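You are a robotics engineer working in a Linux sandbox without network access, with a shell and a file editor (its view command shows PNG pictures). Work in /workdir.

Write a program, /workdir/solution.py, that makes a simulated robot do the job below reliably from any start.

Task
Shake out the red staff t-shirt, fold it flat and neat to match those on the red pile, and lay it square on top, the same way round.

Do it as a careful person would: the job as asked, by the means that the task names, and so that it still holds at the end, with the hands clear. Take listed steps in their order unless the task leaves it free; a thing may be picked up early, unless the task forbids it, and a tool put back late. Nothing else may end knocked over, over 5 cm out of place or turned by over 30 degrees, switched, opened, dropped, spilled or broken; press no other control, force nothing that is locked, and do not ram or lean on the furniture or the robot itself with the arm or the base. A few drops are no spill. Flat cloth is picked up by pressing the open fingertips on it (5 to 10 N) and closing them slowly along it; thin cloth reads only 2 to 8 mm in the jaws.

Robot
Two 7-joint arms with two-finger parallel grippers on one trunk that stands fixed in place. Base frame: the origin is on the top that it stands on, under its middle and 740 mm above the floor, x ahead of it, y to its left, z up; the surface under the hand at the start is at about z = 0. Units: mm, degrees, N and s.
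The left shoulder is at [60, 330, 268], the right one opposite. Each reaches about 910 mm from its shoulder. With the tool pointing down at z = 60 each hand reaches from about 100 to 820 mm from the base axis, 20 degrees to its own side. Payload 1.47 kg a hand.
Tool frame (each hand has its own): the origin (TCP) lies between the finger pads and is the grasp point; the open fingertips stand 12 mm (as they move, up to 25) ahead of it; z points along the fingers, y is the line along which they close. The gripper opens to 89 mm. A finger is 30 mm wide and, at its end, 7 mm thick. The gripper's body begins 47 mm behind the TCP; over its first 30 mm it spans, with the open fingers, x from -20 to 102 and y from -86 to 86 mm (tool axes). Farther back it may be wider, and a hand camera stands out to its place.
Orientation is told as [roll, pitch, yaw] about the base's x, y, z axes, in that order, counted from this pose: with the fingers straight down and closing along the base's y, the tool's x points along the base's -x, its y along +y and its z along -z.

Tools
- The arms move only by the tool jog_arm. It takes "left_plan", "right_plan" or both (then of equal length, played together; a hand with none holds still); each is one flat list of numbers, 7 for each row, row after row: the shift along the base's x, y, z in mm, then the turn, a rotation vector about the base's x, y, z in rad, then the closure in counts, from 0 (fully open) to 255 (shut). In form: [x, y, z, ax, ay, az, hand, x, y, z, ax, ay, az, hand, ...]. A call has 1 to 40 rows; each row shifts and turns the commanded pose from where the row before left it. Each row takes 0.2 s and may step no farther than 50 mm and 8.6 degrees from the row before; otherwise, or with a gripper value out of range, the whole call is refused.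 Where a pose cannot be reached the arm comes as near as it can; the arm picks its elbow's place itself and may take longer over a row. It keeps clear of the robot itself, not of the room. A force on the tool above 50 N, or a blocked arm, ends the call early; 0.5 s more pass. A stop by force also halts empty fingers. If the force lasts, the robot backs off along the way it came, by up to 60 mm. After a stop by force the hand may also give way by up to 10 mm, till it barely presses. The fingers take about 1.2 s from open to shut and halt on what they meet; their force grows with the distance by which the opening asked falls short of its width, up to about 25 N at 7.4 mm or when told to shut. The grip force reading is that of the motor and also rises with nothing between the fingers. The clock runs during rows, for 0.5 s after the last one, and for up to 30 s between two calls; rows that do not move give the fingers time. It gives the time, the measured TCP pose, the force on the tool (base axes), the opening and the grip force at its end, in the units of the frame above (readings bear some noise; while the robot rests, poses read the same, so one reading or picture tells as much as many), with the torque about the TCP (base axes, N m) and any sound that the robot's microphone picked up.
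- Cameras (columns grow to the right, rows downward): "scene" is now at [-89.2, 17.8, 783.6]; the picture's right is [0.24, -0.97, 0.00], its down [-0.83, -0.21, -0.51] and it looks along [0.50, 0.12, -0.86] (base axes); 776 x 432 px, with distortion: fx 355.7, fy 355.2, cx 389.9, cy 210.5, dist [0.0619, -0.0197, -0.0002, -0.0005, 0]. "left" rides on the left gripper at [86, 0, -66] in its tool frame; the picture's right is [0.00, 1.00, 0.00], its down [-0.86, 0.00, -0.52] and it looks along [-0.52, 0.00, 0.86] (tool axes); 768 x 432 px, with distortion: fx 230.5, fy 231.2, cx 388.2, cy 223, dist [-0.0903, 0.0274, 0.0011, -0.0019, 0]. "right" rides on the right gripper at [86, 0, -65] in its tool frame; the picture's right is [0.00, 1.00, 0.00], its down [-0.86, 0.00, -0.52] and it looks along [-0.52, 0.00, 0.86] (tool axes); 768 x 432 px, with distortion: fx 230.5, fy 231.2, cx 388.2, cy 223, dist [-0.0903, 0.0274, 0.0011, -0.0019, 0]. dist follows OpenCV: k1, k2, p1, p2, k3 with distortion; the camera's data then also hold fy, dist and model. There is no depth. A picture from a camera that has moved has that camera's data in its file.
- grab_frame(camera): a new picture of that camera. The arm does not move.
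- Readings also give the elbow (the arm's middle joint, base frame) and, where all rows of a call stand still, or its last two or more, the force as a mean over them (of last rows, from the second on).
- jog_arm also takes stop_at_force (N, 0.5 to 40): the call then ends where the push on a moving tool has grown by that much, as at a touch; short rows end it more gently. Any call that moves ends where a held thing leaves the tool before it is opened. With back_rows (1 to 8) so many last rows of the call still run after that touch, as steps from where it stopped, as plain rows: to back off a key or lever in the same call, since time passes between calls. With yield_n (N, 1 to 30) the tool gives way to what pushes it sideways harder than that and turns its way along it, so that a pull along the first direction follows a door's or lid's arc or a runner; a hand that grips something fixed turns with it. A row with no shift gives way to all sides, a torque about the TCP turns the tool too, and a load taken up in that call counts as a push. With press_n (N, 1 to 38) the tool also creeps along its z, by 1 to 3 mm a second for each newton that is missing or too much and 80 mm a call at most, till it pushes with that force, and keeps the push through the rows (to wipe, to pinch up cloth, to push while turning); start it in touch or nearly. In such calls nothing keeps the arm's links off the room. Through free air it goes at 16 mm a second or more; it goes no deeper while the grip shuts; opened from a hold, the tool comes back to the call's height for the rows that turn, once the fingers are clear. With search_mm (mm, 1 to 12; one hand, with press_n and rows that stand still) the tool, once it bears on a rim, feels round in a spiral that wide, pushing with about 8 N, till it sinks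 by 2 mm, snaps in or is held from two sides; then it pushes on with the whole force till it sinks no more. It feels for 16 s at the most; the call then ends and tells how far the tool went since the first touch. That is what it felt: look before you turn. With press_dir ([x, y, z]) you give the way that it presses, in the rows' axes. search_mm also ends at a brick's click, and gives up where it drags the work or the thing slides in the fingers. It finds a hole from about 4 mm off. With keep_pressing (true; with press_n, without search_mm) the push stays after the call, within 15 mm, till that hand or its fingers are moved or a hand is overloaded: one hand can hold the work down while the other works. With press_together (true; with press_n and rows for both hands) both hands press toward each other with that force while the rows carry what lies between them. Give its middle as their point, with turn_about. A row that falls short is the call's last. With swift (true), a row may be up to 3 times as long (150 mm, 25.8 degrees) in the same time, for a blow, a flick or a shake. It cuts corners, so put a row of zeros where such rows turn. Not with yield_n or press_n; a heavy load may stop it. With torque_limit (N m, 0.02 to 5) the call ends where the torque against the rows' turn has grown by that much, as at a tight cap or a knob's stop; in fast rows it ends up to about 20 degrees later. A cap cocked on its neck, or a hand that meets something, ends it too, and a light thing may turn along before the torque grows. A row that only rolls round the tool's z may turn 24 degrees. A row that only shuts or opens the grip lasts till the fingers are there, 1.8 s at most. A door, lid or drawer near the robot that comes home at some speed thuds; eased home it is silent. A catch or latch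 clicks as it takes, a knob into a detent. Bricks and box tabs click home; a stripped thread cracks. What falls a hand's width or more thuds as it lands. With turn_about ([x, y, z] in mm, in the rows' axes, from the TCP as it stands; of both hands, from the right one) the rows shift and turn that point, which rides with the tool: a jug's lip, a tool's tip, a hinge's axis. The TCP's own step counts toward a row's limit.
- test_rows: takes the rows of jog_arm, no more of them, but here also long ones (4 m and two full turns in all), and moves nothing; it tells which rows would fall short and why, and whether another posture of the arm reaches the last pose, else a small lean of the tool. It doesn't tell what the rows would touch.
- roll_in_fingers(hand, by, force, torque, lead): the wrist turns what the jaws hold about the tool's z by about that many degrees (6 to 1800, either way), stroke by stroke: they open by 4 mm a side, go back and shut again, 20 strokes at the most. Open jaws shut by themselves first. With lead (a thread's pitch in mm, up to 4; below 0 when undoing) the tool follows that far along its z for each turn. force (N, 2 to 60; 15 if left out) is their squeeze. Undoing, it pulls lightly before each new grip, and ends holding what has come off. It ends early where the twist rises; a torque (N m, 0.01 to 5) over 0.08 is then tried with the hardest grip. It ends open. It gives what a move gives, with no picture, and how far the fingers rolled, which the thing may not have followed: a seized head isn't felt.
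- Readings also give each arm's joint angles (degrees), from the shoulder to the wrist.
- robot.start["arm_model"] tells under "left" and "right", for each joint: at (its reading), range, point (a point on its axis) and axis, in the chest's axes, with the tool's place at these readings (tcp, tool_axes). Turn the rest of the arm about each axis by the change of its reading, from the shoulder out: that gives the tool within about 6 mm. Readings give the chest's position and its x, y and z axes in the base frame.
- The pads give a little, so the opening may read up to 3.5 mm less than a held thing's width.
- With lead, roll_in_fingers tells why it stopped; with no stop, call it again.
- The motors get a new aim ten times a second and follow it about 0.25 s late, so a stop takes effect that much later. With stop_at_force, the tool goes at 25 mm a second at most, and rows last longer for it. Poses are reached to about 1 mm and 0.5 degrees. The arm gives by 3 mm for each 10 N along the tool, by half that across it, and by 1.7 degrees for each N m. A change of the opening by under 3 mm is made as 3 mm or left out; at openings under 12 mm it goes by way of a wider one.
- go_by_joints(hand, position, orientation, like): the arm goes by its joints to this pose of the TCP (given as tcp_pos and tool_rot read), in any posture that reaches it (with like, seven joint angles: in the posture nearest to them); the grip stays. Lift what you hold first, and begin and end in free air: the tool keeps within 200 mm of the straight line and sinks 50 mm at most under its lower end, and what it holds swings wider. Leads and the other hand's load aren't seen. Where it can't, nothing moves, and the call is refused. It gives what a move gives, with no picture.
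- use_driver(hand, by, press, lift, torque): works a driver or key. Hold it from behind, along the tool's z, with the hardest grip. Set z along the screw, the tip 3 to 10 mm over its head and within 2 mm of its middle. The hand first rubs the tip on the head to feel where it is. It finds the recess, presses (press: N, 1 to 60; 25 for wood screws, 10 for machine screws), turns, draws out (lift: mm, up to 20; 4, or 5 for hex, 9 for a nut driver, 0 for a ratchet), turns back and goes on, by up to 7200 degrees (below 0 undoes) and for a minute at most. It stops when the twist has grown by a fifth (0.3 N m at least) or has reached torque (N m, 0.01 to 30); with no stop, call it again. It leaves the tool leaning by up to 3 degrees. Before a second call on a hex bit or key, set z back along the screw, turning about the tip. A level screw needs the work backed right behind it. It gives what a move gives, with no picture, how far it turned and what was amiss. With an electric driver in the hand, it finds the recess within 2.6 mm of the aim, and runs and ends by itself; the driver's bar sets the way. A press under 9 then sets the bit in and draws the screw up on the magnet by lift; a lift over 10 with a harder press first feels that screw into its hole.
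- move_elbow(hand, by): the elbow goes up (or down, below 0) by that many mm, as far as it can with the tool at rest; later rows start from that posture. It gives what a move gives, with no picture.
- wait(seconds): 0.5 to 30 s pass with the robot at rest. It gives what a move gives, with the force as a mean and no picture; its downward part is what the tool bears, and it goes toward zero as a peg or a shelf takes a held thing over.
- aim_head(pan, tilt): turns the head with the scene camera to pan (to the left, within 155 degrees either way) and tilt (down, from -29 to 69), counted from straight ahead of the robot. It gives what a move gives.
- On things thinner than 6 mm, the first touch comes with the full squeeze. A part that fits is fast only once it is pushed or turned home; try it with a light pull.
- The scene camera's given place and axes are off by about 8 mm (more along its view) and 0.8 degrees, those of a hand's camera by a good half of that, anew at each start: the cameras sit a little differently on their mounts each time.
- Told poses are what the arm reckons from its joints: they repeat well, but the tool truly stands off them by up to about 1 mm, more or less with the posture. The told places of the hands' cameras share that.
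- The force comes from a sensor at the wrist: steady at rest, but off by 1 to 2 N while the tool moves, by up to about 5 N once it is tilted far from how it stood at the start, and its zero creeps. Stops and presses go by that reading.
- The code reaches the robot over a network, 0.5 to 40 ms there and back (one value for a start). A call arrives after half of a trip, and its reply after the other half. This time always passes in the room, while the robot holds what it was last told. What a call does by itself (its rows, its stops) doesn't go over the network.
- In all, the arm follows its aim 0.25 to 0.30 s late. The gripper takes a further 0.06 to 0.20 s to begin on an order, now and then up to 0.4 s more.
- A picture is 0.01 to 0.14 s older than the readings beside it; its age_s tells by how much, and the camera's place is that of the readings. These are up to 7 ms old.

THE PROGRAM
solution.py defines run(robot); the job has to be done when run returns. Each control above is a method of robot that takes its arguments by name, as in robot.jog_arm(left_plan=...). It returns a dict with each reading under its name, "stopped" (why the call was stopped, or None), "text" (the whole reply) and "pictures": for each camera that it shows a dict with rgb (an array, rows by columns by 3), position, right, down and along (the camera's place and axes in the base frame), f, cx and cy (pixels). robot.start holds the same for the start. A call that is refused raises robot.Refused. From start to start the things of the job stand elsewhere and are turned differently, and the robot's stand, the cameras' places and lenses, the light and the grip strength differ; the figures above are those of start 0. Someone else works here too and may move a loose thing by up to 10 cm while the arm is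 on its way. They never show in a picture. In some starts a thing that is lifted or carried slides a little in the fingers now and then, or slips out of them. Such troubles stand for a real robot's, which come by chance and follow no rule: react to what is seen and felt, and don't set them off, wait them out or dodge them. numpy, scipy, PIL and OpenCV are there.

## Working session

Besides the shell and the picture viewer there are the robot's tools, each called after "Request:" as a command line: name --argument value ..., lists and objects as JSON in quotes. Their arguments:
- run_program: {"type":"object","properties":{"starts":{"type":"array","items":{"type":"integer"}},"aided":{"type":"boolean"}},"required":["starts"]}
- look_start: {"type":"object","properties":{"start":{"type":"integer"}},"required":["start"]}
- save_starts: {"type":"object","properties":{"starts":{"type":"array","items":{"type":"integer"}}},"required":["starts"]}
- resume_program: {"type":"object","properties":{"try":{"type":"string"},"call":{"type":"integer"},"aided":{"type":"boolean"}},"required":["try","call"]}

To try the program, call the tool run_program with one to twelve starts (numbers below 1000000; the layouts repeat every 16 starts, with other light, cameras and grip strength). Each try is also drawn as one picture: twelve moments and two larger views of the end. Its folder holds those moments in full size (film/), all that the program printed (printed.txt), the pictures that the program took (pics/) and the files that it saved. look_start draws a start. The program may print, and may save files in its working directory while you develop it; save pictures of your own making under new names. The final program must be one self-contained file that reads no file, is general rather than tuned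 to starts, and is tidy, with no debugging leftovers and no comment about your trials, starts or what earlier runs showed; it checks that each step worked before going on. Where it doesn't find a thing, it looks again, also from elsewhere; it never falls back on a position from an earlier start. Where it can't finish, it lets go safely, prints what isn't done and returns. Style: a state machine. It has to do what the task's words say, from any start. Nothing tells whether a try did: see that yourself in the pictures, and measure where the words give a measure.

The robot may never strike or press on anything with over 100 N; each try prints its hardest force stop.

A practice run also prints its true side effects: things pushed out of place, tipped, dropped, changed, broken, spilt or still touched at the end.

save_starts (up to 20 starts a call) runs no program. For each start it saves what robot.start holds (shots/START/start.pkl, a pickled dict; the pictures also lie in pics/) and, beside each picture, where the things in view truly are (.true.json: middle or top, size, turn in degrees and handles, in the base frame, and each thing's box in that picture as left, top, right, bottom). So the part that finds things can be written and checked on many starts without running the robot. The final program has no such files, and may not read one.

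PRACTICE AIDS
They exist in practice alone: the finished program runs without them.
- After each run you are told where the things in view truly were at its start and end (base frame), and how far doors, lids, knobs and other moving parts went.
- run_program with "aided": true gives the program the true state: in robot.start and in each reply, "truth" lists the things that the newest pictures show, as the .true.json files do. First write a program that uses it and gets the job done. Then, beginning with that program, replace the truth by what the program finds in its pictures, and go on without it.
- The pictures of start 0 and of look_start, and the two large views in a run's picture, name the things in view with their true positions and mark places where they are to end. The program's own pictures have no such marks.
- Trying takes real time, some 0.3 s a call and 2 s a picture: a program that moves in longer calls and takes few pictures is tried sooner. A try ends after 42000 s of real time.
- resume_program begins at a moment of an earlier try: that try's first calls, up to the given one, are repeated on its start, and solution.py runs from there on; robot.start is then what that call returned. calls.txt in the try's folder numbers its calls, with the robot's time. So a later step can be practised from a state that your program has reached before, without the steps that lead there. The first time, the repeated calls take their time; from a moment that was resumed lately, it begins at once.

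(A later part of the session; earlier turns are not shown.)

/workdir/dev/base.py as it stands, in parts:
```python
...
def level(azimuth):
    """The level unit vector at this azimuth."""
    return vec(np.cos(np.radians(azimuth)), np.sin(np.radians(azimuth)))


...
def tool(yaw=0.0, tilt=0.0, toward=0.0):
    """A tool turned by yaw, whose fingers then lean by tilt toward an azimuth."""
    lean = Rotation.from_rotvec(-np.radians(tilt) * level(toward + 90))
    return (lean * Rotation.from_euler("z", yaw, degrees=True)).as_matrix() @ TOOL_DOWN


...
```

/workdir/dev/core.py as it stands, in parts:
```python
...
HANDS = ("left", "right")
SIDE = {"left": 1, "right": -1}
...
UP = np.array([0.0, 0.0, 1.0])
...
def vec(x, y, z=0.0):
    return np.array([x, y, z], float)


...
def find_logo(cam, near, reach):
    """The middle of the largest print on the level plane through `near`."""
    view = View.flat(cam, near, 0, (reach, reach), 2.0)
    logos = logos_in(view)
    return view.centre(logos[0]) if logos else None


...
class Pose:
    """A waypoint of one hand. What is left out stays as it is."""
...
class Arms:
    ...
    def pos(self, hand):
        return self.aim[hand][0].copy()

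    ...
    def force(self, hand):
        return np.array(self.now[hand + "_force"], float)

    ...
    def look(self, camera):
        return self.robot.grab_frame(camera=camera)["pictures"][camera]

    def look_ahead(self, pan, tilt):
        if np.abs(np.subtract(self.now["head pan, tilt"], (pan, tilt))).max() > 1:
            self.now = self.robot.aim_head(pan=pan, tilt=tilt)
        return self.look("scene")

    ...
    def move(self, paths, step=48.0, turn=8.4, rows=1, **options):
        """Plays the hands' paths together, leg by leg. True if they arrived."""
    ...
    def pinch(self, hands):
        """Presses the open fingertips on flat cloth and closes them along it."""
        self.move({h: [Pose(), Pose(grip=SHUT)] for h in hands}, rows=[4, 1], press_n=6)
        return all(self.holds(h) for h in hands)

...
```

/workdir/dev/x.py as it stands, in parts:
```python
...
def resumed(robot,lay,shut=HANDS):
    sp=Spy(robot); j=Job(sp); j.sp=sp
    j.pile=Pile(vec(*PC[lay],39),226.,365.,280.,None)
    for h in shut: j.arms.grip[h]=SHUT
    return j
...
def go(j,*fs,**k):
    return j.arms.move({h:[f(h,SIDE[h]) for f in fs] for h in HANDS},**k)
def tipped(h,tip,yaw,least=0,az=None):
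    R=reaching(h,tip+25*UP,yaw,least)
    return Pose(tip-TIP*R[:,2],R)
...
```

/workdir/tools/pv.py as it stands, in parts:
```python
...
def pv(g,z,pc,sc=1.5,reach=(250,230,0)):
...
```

View /workdir/viz/a.jpg

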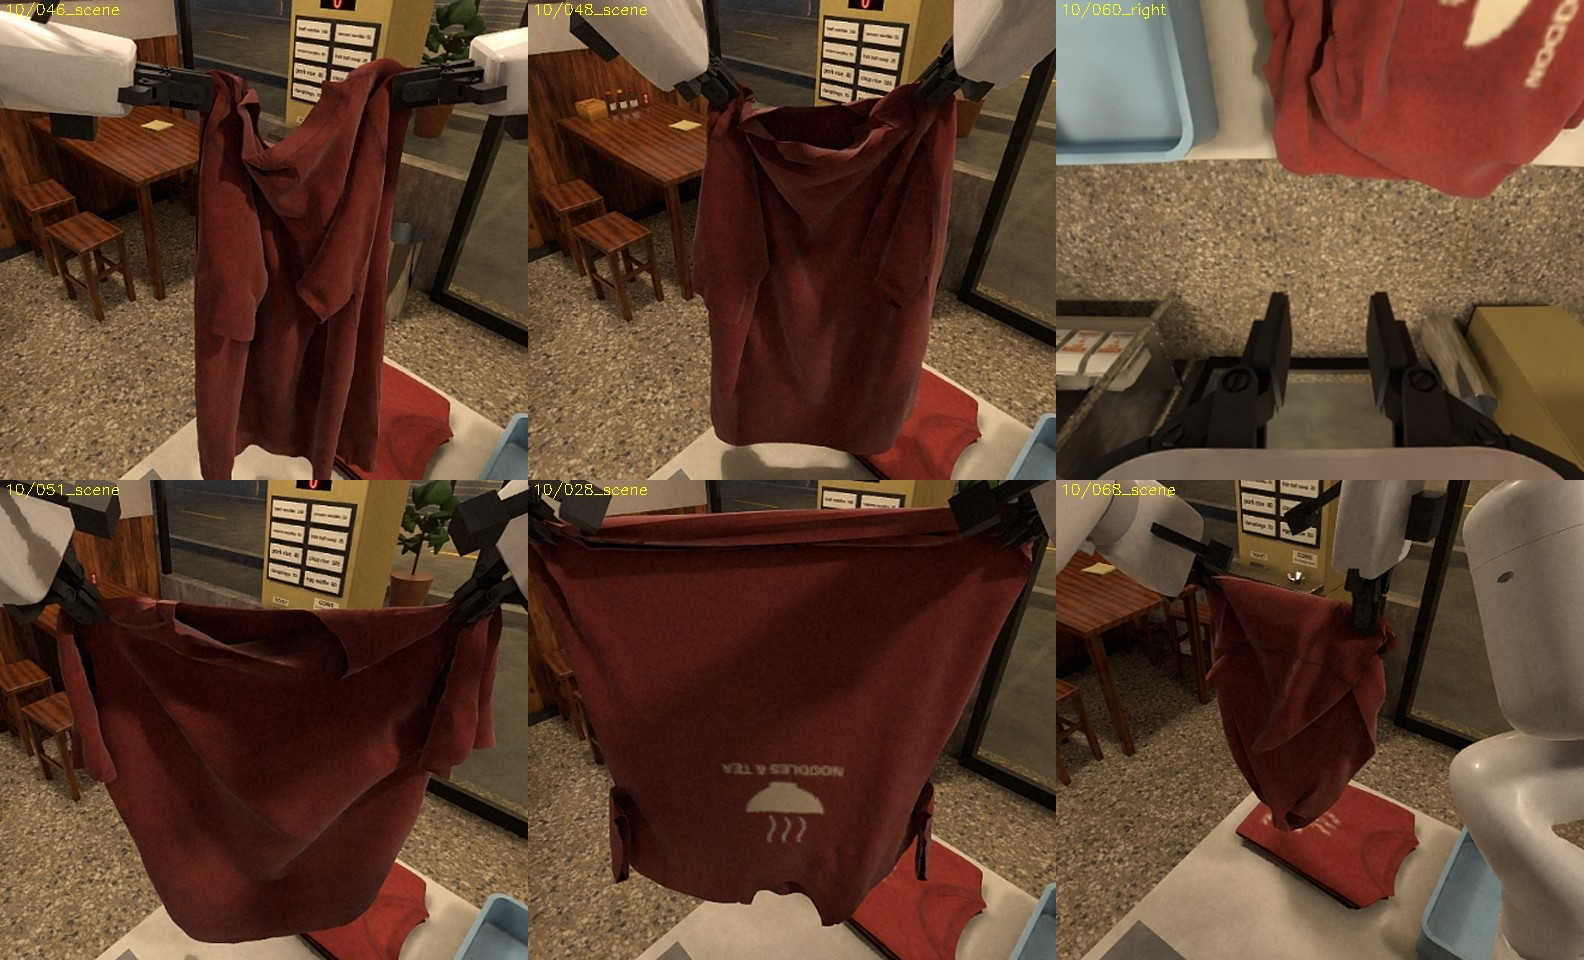

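```bash
cd /workdir
cat >> dev/x.py <<'E'
def along(j,off,half,yaw=70):
    P=j.pile
    def at(b,z,bl=None,zl=None):
        def f(h,s):
            bb,zz=(b if bl is None or s<0 else bl),(z if zl is None or s<0 else zl)
            return tipped(h,P.at(bb-188,off+s*half,zz-39),46+yaw*s)
        return f
    return at
def ba(j,p):
    d=p-j.pile.centre; return round(float(d@level(226))+188),round(float(d@level(136)))
def logo_from(j,b,off,z=40):
    a=j.arms; P=j.pile
    a.move({'right':Pose(P.at(b-188,off,290)+vec(-20,0),tool(-10,-10)),'left':Pose(P.at(-100,480,200))})
    L=find_logo(a.look('right'),vec(*P.at(b-188,off)[:2],z),110); log('logo',ba(j,L)); return ba(j,L)
E
cat > solution.py <<'E'
import sys
sys.path.insert(0,'/workdir/dev')
from x import *
def run(robot):
    j=resumed(robot,'E'); a=j.arms; P=j.pile
    for h in HANDS: a.aim[h]=(vec(330,220*SIDE[h],760),a.aim[h][1])
    at=along(j,129,195)
    go(j,at(195,700),at(205,655),at(340,520),at(315,485),at(-110,120,zl=100),at(-135,60,zl=30),step=40)
    a.move({h:[Pose(grip=100),Pose(a.pos(h)+vec(0,0,120))] for h in HANDS})
    a.look_ahead(-10,55)
    b,off=logo_from(j,211,129)
    S={'left':P.at(b-111-188,off+198,-39),'right':P.at(b-111-188,off-208,0)}; Y={'left':136,'right':-44}
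    a.move({h:[Pose(S[h]+150*UP,tool(Y[h]),110),Pose(S[h]+28*UP)] for h in HANDS})
    a.look('left'); a.look('right')
    if not a.pinch(HANDS): return
    at=along(j,110,200,90)
    go(j,at(150,200),at(250,440))
    pull=lambda:(a.force('right')-a.force('left'))@level(136)/2
    half=200; slack=pull()
    while half<230 and pull()-slack<2:
        half+=7; go(j,along(j,110,half,90)(250,440))
    log('half',half)
    a.look_ahead(-15,45)
    at=along(j,110,half-3,90)
    go(j,at(385,440),at(380,395,385,395),at(320,350,355,350),at(50,85,85,85),at(25,55,25,16),step=35)
    a.move({h:[Pose(grip=120),Pose(a.pos(h)+vec(0,0,100)+30*level(46))] for h in HANDS})
    a.look_ahead(-10,55)
    logo_from(j,125,110)
E
```

```text
(no output)
```

Request:
resume_program --try "007_start10" --call 24 --aided true

```text
start 10: the program ran to its end; ended at 86 s after 24 calls; force stops 0; side effects: none; picture: runs/019_start10/film.png
truly, at the start (base frame, mm): red staff t-shirt middle [352.0, 38.0, 46.0], its own corners (two of the hem, then the upper outer ends) [[388.0, -63.0, 2.0], [379.0, -27.0, 1.0], [447.0, -5.0, 30.0], [436.0, -14.0, 4.0]], the middle of its top edge [328.0, 96.0, 79.0], 12% lying open; folded staff t-shirt middle [503.0, -229.0, 29.0], turned 136.0 degrees; folded staff t-shirt middle [502.0, -236.0, 9.0], turned 134.0 degrees; laundry basket middle [251.0, -499.0, 45.0], turned 135.0 degrees
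truly, at the end (base frame, mm): red staff t-shirt middle [438.0, -132.0, 27.0], its own corners (two of the hem, then the upper outer ends) [[513.0, -391.0, 41.0], [213.0, -104.0, 2.0], [206.0, -7.0, 25.0], [607.0, -401.0, 1.0]], the middle of its top edge [309.0, -241.0, 47.0], 49% lying open; folded staff t-shirt middle [503.0, -229.0, 29.0], turned 136.0 degrees; folded staff t-shirt middle [502.0, -236.0, 9.0], turned 134.0 degrees
```

```bash
cd /workdir; ls runs | tail -30; ls runs/019_start10 runs/019_start10/pics; cat runs/019_start10/calls.txt; cat runs/019_start10/log.txt | head -80
```

```text
010_start4
010_start5
010_start6
010_start7
010_start8
011_start108
011_start17
011_start34
011_start51
011_start74
011_start89
012_start0
012_start1
012_start10
012_start11
012_start12
012_start2
012_start3
012_start4
012_start5
012_start6
012_start7
012_start9
013_start10
014_start10
015_start10
016_start10
017_start10
018_start10
019_start10
runs/019_start10:
calls.txt
film
film.png
log.txt
pics
printed.txt
solution.py

runs/019_start10/pics:
032_scene.json
032_scene.png
037_scene.json
037_scene.png
039_right.json
039_right.png
042_left.json
042_left.png
043_right.json
043_right.png
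054_scene.json
054_scene.png
059_scene.json
059_scene.png
061_right.json
061_right.png
1 2.6 s jog_arm
2 5.5 s jog_arm
3 9.0 s jog_arm
4 10.2 s aim_head
5 10.2 s grab_frame
6 13.2 s jog_arm
7 13.2 s grab_frame
8 15.9 s jog_arm
9 15.9 s grab_frame
10 19.5 s jog_arm
11 22.6 s jog_arm
12 22.6 s grab_frame
13 25.9 s jog_arm
14 25.9 s grab_frame
15 28.8 s jog_arm
16 28.8 s grab_frame
17 31.8 s jog_arm
18 31.8 s grab_frame
19 35.5 s jog_arm
20 39.8 s jog_arm
21 41.0 s aim_head
22 41.1 s grab_frame
23 43.5 s jog_arm
24 43.5 s grab_frame
25 51.3 s jog_arm
26 53.5 s jog_arm
27 54.8 s aim_head
28 54.8 s grab_frame
29 57.9 s jog_arm
30 58.0 s grab_frame
31 60.5 s jog_arm
32 60.5 s grab_frame
33 60.5 s grab_frame
34 66.9 s jog_arm
35 69.6 s jog_arm
36 71.1 s jog_arm
37 71.8 s jog_arm
38 72.5 s jog_arm
39 73.3 s jog_arm
40 74.0 s jog_arm
41 75.1 s aim_head
42 75.2 s grab_frame
43 80.3 s jog_arm
44 82.4 s jog_arm
45 83.5 s aim_head
46 83.6 s grab_frame
47 85.5 s jog_arm
48 85.5 s grab_frame
jog t=51.3 L[495, 227, 53][0, 0, 116] F[2.1, -1.9, 0.8] w5.1 R[764, -45, 80][19, -18, -28] F[-2.2, 1.3, 0.3] w4.5 
jog t=53.5 L[494, 230, 171][0, -1, 117] F[0.1, -0.2, -0.1] w54.4 R[764, -47, 201][19, -18, -28] F[-0.4, -0.3, 0.1] w54.4 
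aim t=54.8 L[494, 230, 171][0, -1, 116] F[0.0, 0.0, 0.0] w54.4 R[764, -47, 201][19, -18, -28] F[-0.1, 0.0, 0.6] w54.4 
  pic scene own [[744, -102, -162], [455, 203, -168], [177, -52, 1], [488, -363, 40]] neck [428, -156, 41] top 76.0 corners [[455, 203, -168], [147, -68, 7], [537, -397, 62], [744, -108, -122]]
jog t=57.9 L[227, 178, 235][0, -1, 116] F[0.3, -0.1, -0.2] w54.4 R[374, -156, 328][-2, 9, -11] F[0.0, 0.2, 0.3] w54.4 
  pic right own [[743, -103, -162], [456, 203, -168], [177, -52, 1], [488, -363, 40]] neck [428, -156, 41] top 76.0 corners [[456, 203, -168], [147, -68, 7], [537, -397, 62], [743, -109, -122]]
logo (214, 124)
jog t=60.5 L[330, 55, 25][0, -1, 137] F[0.2, -0.6, 4.5] w50.6 R[623, -226, 66][0, -1, -45] F[-0.1, 0.0, 0.4] w50.6 
  pic left own [[743, -104, -162], [456, 204, -168], [177, -52, 1], [488, -363, 40]] neck [428, -156, 41] top 76.0 corners [[456, 204, -168], [148, -68, 7], [537, -397, 63], [743, -109, -123]]
  pic right own [[743, -104, -162], [456, 204, -168], [177, -52, 1], [488, -363, 40]] neck [428, -156, 41] top 76.0 corners [[456, 204, -168], [148, -68, 7], [537, -397, 63], [743, -109, -123]]
jog t=66.9 L[331, 56, 27][0, -1, 137] F[-0.4, -0.4, 5.6] w3.5 R[623, -225, 67][0, -1, -45] F[0.2, 0.0, 5.8] w4.5 
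jog t=69.6 L[236, -57, 462][0, 0, 136] F[0.2, -0.5, -0.6] w3.5 R[524, -338, 462][0, 0, -44] F[-0.1, -0.1, -0.1] w3.8 
jog t=71.1 L[231, -52, 463][0, 0, 136] F[0.5, -0.2, -0.6] w3.5 R[528, -341, 461][0, 0, -44] F[0.2, 0.0, -0.1] w3.8 
jog t=71.8 L[225, -48, 462][0, 0, 136] F[0.2, 0.1, -0.9] w3.5 R[533, -346, 461][0, -1, -44] F[0.0, 0.2, -0.4] w3.8 
jog t=72.5 L[221, -43, 462][0, 0, 136] F[0.7, -0.4, -1.0] w3.5 R[538, -351, 461][1, -2, -44] F[-0.5, 0.6, -0.2] w3.8 
jog t=73.3 L[216, -38, 462][0, 0, 136] F[1.6, -1.3, -0.7] w3.5 R[542, -355, 461][2, -2, -44] F[-1.0, 1.1, -0.5] w3.8 
jog t=74.0 L[211, -33, 463][0, 0, 136] F[3.1, -3.0, -0.6] w3.5 R[546, -360, 461][2, -3, -44] F[-2.9, 3.0, -0.2] w3.8 
half 235
aim t=75.1 L[211, -33, 463][0, 0, 136] F[3.0, -2.6, -0.6] w3.5 R[546, -360, 461][2, -3, -44] F[-2.9, 2.9, -0.2] w3.8 
  pic scene own [[559, -342, 136], [270, -32, 130], [167, -39, 226], [532, -383, 199]] neck [364, -191, 126] top 457.0 corners [[160, 12, 231], [148, 6, 226], [543, -392, 217], [590, -372, 197]]
jog t=80.3 L[370, 126, 40][0, 0, 136] F[2.1, -2.4, 0.7] w3.5 R[703, -195, 76][0, 0, -44] F[-2.7, 1.6, 0.9] w4.5 
jog t=82.4 L[390, 150, 138][0, 0, 136] F[0.3, 0.2, -0.1] w47.4 R[724, -175, 176][0, 0, -44] F[-0.1, 0.6, -0.1] w47.4 
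aim t=83.5 L[390, 149, 138][0, 0, 136] F[0.2, 0.0, 0.1] w47.4 R[724, -175, 176][0, 0, -44] F[-0.3, 0.5, 0.2] w47.4 
  pic scene own [[513, -391, 41], [213, -104, 2], [206, -7, 25], [607, -401, 1]] neck [309, -241, 47] top 67.0 corners [[367, 144, 26], [187, -104, 3], [619, -402, -5], [713, -196, 49]]
jog t=85.5 L[226, 178, 236][0, 0, 136] F[0.5, 0.1, 0.2] w47.4 R[446, -107, 326][-2, 9, -10] F[-0.2, 0.3, -0.2] w47.4 
  pic right own [[513, -391, 41], [213, -104, 2], [206, -7, 25], [607, -401, 1]] neck [309, -241, 47] top 67.0 corners [[367, 144, 26], [187, -104, 3], [619, -402, -5], [713, -196, 49]]
logo (110, 117)
```

```bash
cd /workdir; cat dev/base.py dev/see.py
```

```text
"""Shake out a crumpled t-shirt, fold it and lay it on its pile."""
from dataclasses import dataclass

import cv2
import numpy as np
from scipy.spatial.transform import Rotation

HANDS = ("left", "right")
SIDE = {"left": 1, "right": -1}
OPEN, SHUT = 0, 255
TIP = 25.0          # shut fingertips ahead of the TCP
TOOL_DOWN = np.diag([-1.0, 1.0, -1.0])
UP = np.array([0.0, 0.0, 1.0])


# ---------------------------------------------------------------- geometry

def vec(x, y, z=0.0):
    return np.array([x, y, z], float)


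def level(azimuth):
    """The level unit vector at this azimuth."""
    return vec(np.cos(np.radians(azimuth)), np.sin(np.radians(azimuth)))


def azimuth_of(v):
    return np.degrees(np.arctan2(v[1], v[0]))


def wrap(angle):
    return (angle + 180.0) % 360.0 - 180.0


def tool(yaw=0.0, tilt=0.0, toward=0.0):
    """A tool turned by yaw, whose fingers then lean by tilt toward an azimuth."""
    lean = Rotation.from_rotvec(-np.radians(tilt) * level(toward + 90))
    return (lean * Rotation.from_euler("z", yaw, degrees=True)).as_matrix() @ TOOL_DOWN


def reaching(hand, pos, yaw, least=0.0):
    """A tool turned by yaw that leans no more than the arm needs to reach pos."""
    d = pos - vec(60, 330 * SIDE[hand], 268)
    tilts = np.radians(np.arange(least, 100.0))
    wrist = np.hypot(np.hypot(d[0], d[1]) - 247 * np.sin(tilts) - 76 * np.cos(tilts),
                     d[2] + 247 * np.cos(tilts) - 76 * np.sin(tilts))
    tilt = tilts[np.argmax(wrist < 595)] if (wrist < 595).any() else tilts[np.argmin(wrist)]
    return tool(yaw, np.degrees(tilt), azimuth_of(d))


def project(cam, points):
    """Pixels of base-frame points; far outside the picture where unseen."""
    d = np.asarray(points, float) - cam["position"]
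    depth = d @ cam["along"]
    x = d @ cam["right"] / np.maximum(depth, 1.0)
    y = d @ cam["down"] / np.maximum(depth, 1.0)
    k1, k2, p1, p2, k3 = cam["dist"]
    r2 = x * x + y * y
    gain = 1 + k1 * r2 + k2 * r2 ** 2 + k3 * r2 ** 3
    u = cam["f"] * (x * gain + 2 * p1 * x * y + p2 * (r2 + 2 * x * x)) + cam["cx"]
    v = cam["fy"] * (y * gain + p1 * (r2 + 2 * y * y) + 2 * p2 * x * y) + cam["cy"]
    corner = (cam["cx"] ** 2 + cam["cy"] ** 2) / cam["f"] ** 2
    unseen = (depth <= 1.0) | (r2 > 1.4 * corner)
    return np.stack([np.where(unseen, -1e4, u), np.where(unseen, -1e4, v)], -1)


def crossing(cam_a, point_a, cam_b, point_b):
    """Where the sight lines of two cameras through two points come closest."""
    a, b = point_a - cam_a["position"], point_b - cam_b["position"]
    gap = cam_b["position"] - cam_a["position"]
    s, t = np.linalg.lstsq(np.stack([a, -b], 1), gap, rcond=None)[0]
    return (cam_a["position"] + s * a + cam_b["position"] + t * b) / 2


# ------------------------------------------------------------------ vision

class View:
    """A picture redrawn to scale on a plane.

    Rows run along `ahead`, columns along `aside`, both counted in mm from `origin`.
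    """

    def __init__(self, cam, origin, ahead, aside, reach, pixel=2.0):
        self.origin, self.ahead, self.aside, self.pixel = origin, ahead, aside, pixel
        self.s, self.t = np.meshgrid(np.arange(-reach[0], reach[0] + 0.1, pixel),
                                     np.arange(-reach[1], reach[1] + 0.1, pixel), indexing="ij")
        self.points = self.point(self.s[..., None], self.t[..., None])
        uv = project(cam, self.points).astype(np.float32)
        height, width = cam["rgb"].shape[:2]
        self.seen = (uv >= 0).all(-1) & (uv[..., 0] < width - 1) & (uv[..., 1] < height - 1)
        smooth = cv2.GaussianBlur(cam["rgb"].astype(np.float32), (0, 0), 0.6)
        self.rgb = cv2.remap(smooth, uv[..., 0], uv[..., 1], cv2.INTER_LINEAR) + 4.0
        r, g, b = np.moveaxis(self.rgb, -1, 0)
        self.red = self.seen & (r > 1.6 * g) & (g - b < 0.2 * (r - b))

    @classmethod
    def flat(cls, cam, origin, azimuth, reach, pixel=2.0):
        return cls(cam, origin, level(azimuth), level(azimuth + 90), reach, pixel)

    def point(self, s, t):
        return self.origin + s * self.ahead + t * self.aside

    def centre(self, mask):
        return self.points[mask].mean(0)

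    def area(self, mask):
        return mask.sum() * self.pixel ** 2

    def disc(self, size):
        n = 2 * int(size / self.pixel / 2) + 1
        return cv2.getStructuringElement(cv2.MORPH_ELLIPSE, (n, n))

    def opened(self, mask, size):
        return cv2.morphologyEx(mask.astype(np.uint8), cv2.MORPH_OPEN, self.disc(size)) > 0

    def closed(self, mask, size):
        return cv2.morphologyEx(mask.astype(np.uint8), cv2.MORPH_CLOSE, self.disc(size)) > 0

    def grown(self, mask, by):
        return cv2.dilate(mask.astype(np.uint8), self.disc(2 * by)) > 0

    def blobs(self, mask, least):
        """The connected parts of a mask of at least that area, the largest first."""
        _, labels, stats, _ = cv2.connectedComponentsWithStats(mask.astype(np.uint8), connectivity=4)
        areas = stats[1:, cv2.CC_STAT_AREA] * self.pixel ** 2
        return [labels == i + 1 for i in np.argsort(-areas) if areas[i] >= least]


def filled(mask):
    """The mask with its holes shut."""
    outlines, _ = cv2.findContours(mask.astype(np.uint8), cv2.RETR_EXTERNAL, cv2.CHAIN_APPROX_NONE)
    return cv2.drawContours(np.zeros(mask.shape, np.uint8), outlines, -1, 1, cv2.FILLED) > 0


def cloth_of(view):
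    """Red cloth, with its print."""
    red = view.opened(view.red, 6)
    holes = filled(red) & ~red
    for hole in view.blobs(holes, 26000):
        holes &= ~hole
    return red | holes


def ink_of(view):
    """The pale print that red cloth encloses."""
    cloth = cloth_of(view)
    if not (cloth & view.red).any():
        return cloth
    green = view.rgb[..., 1]
    dark = np.median(green[cloth & view.red])
    inside = cloth & ~view.red
    if not inside.any():
        return inside
    pale = np.percentile(green[inside], 90)
    return inside & (green > max((dark + pale) / 2, 1.5 * dark))


def logos_in(view):
    """The solid parts of prints, the largest first."""
    return view.blobs(view.opened(ink_of(view), 14), 1500)


@dataclass
class Pile:
    """The top shirt of the pile: the middle of its top, and where its collar points."""
    centre: np.ndarray
    azimuth: float
    length: float
    width: float
    logo: np.ndarray

    def at(self, along, across, up=0.0):
        """A point counted toward the collar, toward the left hand's side, and upward."""
        return self.centre + along * level(self.azimuth) + across * level(self.azimuth - 90) + up * UP

    def covers(self, points, margin):
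        d = points - self.centre
        return ((np.abs(d @ level(self.azimuth)) < self.length / 2 + margin)
                & (np.abs(d @ level(self.azimuth + 90)) < self.width / 2 + margin))


def find_logo(cam, near, reach):
    """The middle of the largest print on the level plane through `near`."""
    view = View.flat(cam, near, 0, (reach, reach), 2.0)
    logos = logos_in(view)
    return view.centre(logos[0]) if logos else None


def find_pile(cam, logo):
    """The folded shirt that bears this print, from a picture taken above it."""
    view = View.flat(cam, logo, 0, (340, 340), 1.5)
    middle = (view.s.shape[0] // 2, view.s.shape[1] // 2)
    shirt = [b for b in view.blobs(view.opened(cloth_of(view), 30), 30000) if b[middle]]
    if not shirt:
        return None
    shirt = view.grown(shirt[0], 12) & cloth_of(view)
    (x, y), sides, turn = cv2.minAreaRect(view.points[shirt][:, :2].astype(np.float32))
    length, width = max(sides), min(sides)
    if view.area(shirt) < 0.85 * length * width:
        return None
    centre = vec(x, y, logo[2])
    azimuth = turn if sides[0] > sides[1] else turn + 90
    along = (view.points[shirt] - centre) @ level(azimuth)
    if (along > length / 2 - 20).sum() > (along < 20 - length / 2).sum():
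        azimuth += 180                                          # the collar end is cut away
    return Pile(centre, azimuth % 360, length, width, logo)


def hidden_by(pile, cam, view, margin):
    """The part of a view that the pile takes up."""
    hidden = np.zeros(view.red.shape, bool)
    sight = view.points - cam["position"]
    for z in np.linspace(0, pile.centre[2], 4):
        reach = (z - cam["position"][2]) / sight[..., 2:]
        hidden |= pile.covers(cam["position"] + reach * sight, margin)
    return hidden


def loose_cloth(cam, view, pile, least):
    """The largest piece of red cloth in a view, apart from the pile."""
    cloth = cloth_of(view) & ~hidden_by(pile, cam, view, 20)
    pieces = view.blobs(cloth, least)
    return pieces[0] if pieces else None


def find_tip(view, cloth, outward, near=None, within=70):
    """The point of the cloth farthest along `outward`, and the azimuth from it into the cloth."""
    points = view.points[view.opened(cloth, 8)]
    options = points
    if near is not None:
        options = points[np.linalg.norm(points - near, axis=1) < within]
    if len(options) == 0:
        return None
    reach = options @ level(outward)
    tip = options[reach > reach.max() - 4].mean(0)
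    body = points[np.linalg.norm(points - tip, axis=1) < 55].mean(0)
    return tip, azimuth_of(body - tip)


def hangs_open(cam, left, right):
    """How much of the space under the two hands the cloth fills, and its print if that shows."""
    view = View(cam, (left + right) / 2 - 330 * UP, UP, level(azimuth_of(left - right)), (330, 330), 3.0)
    half = np.linalg.norm(left - right) / 2
    under = (np.abs(view.t) < half - 50) & (view.s > -170) & (view.s < 250)
    fill = (cloth_of(view) & under).sum() / under.sum()
    logos = [view.centre(b) - view.origin for b in logos_in(view)]
    logos = [p for p in logos if abs(p @ view.aside) < 70 and p[2] > -190]
    return fill, bool(logos)
```

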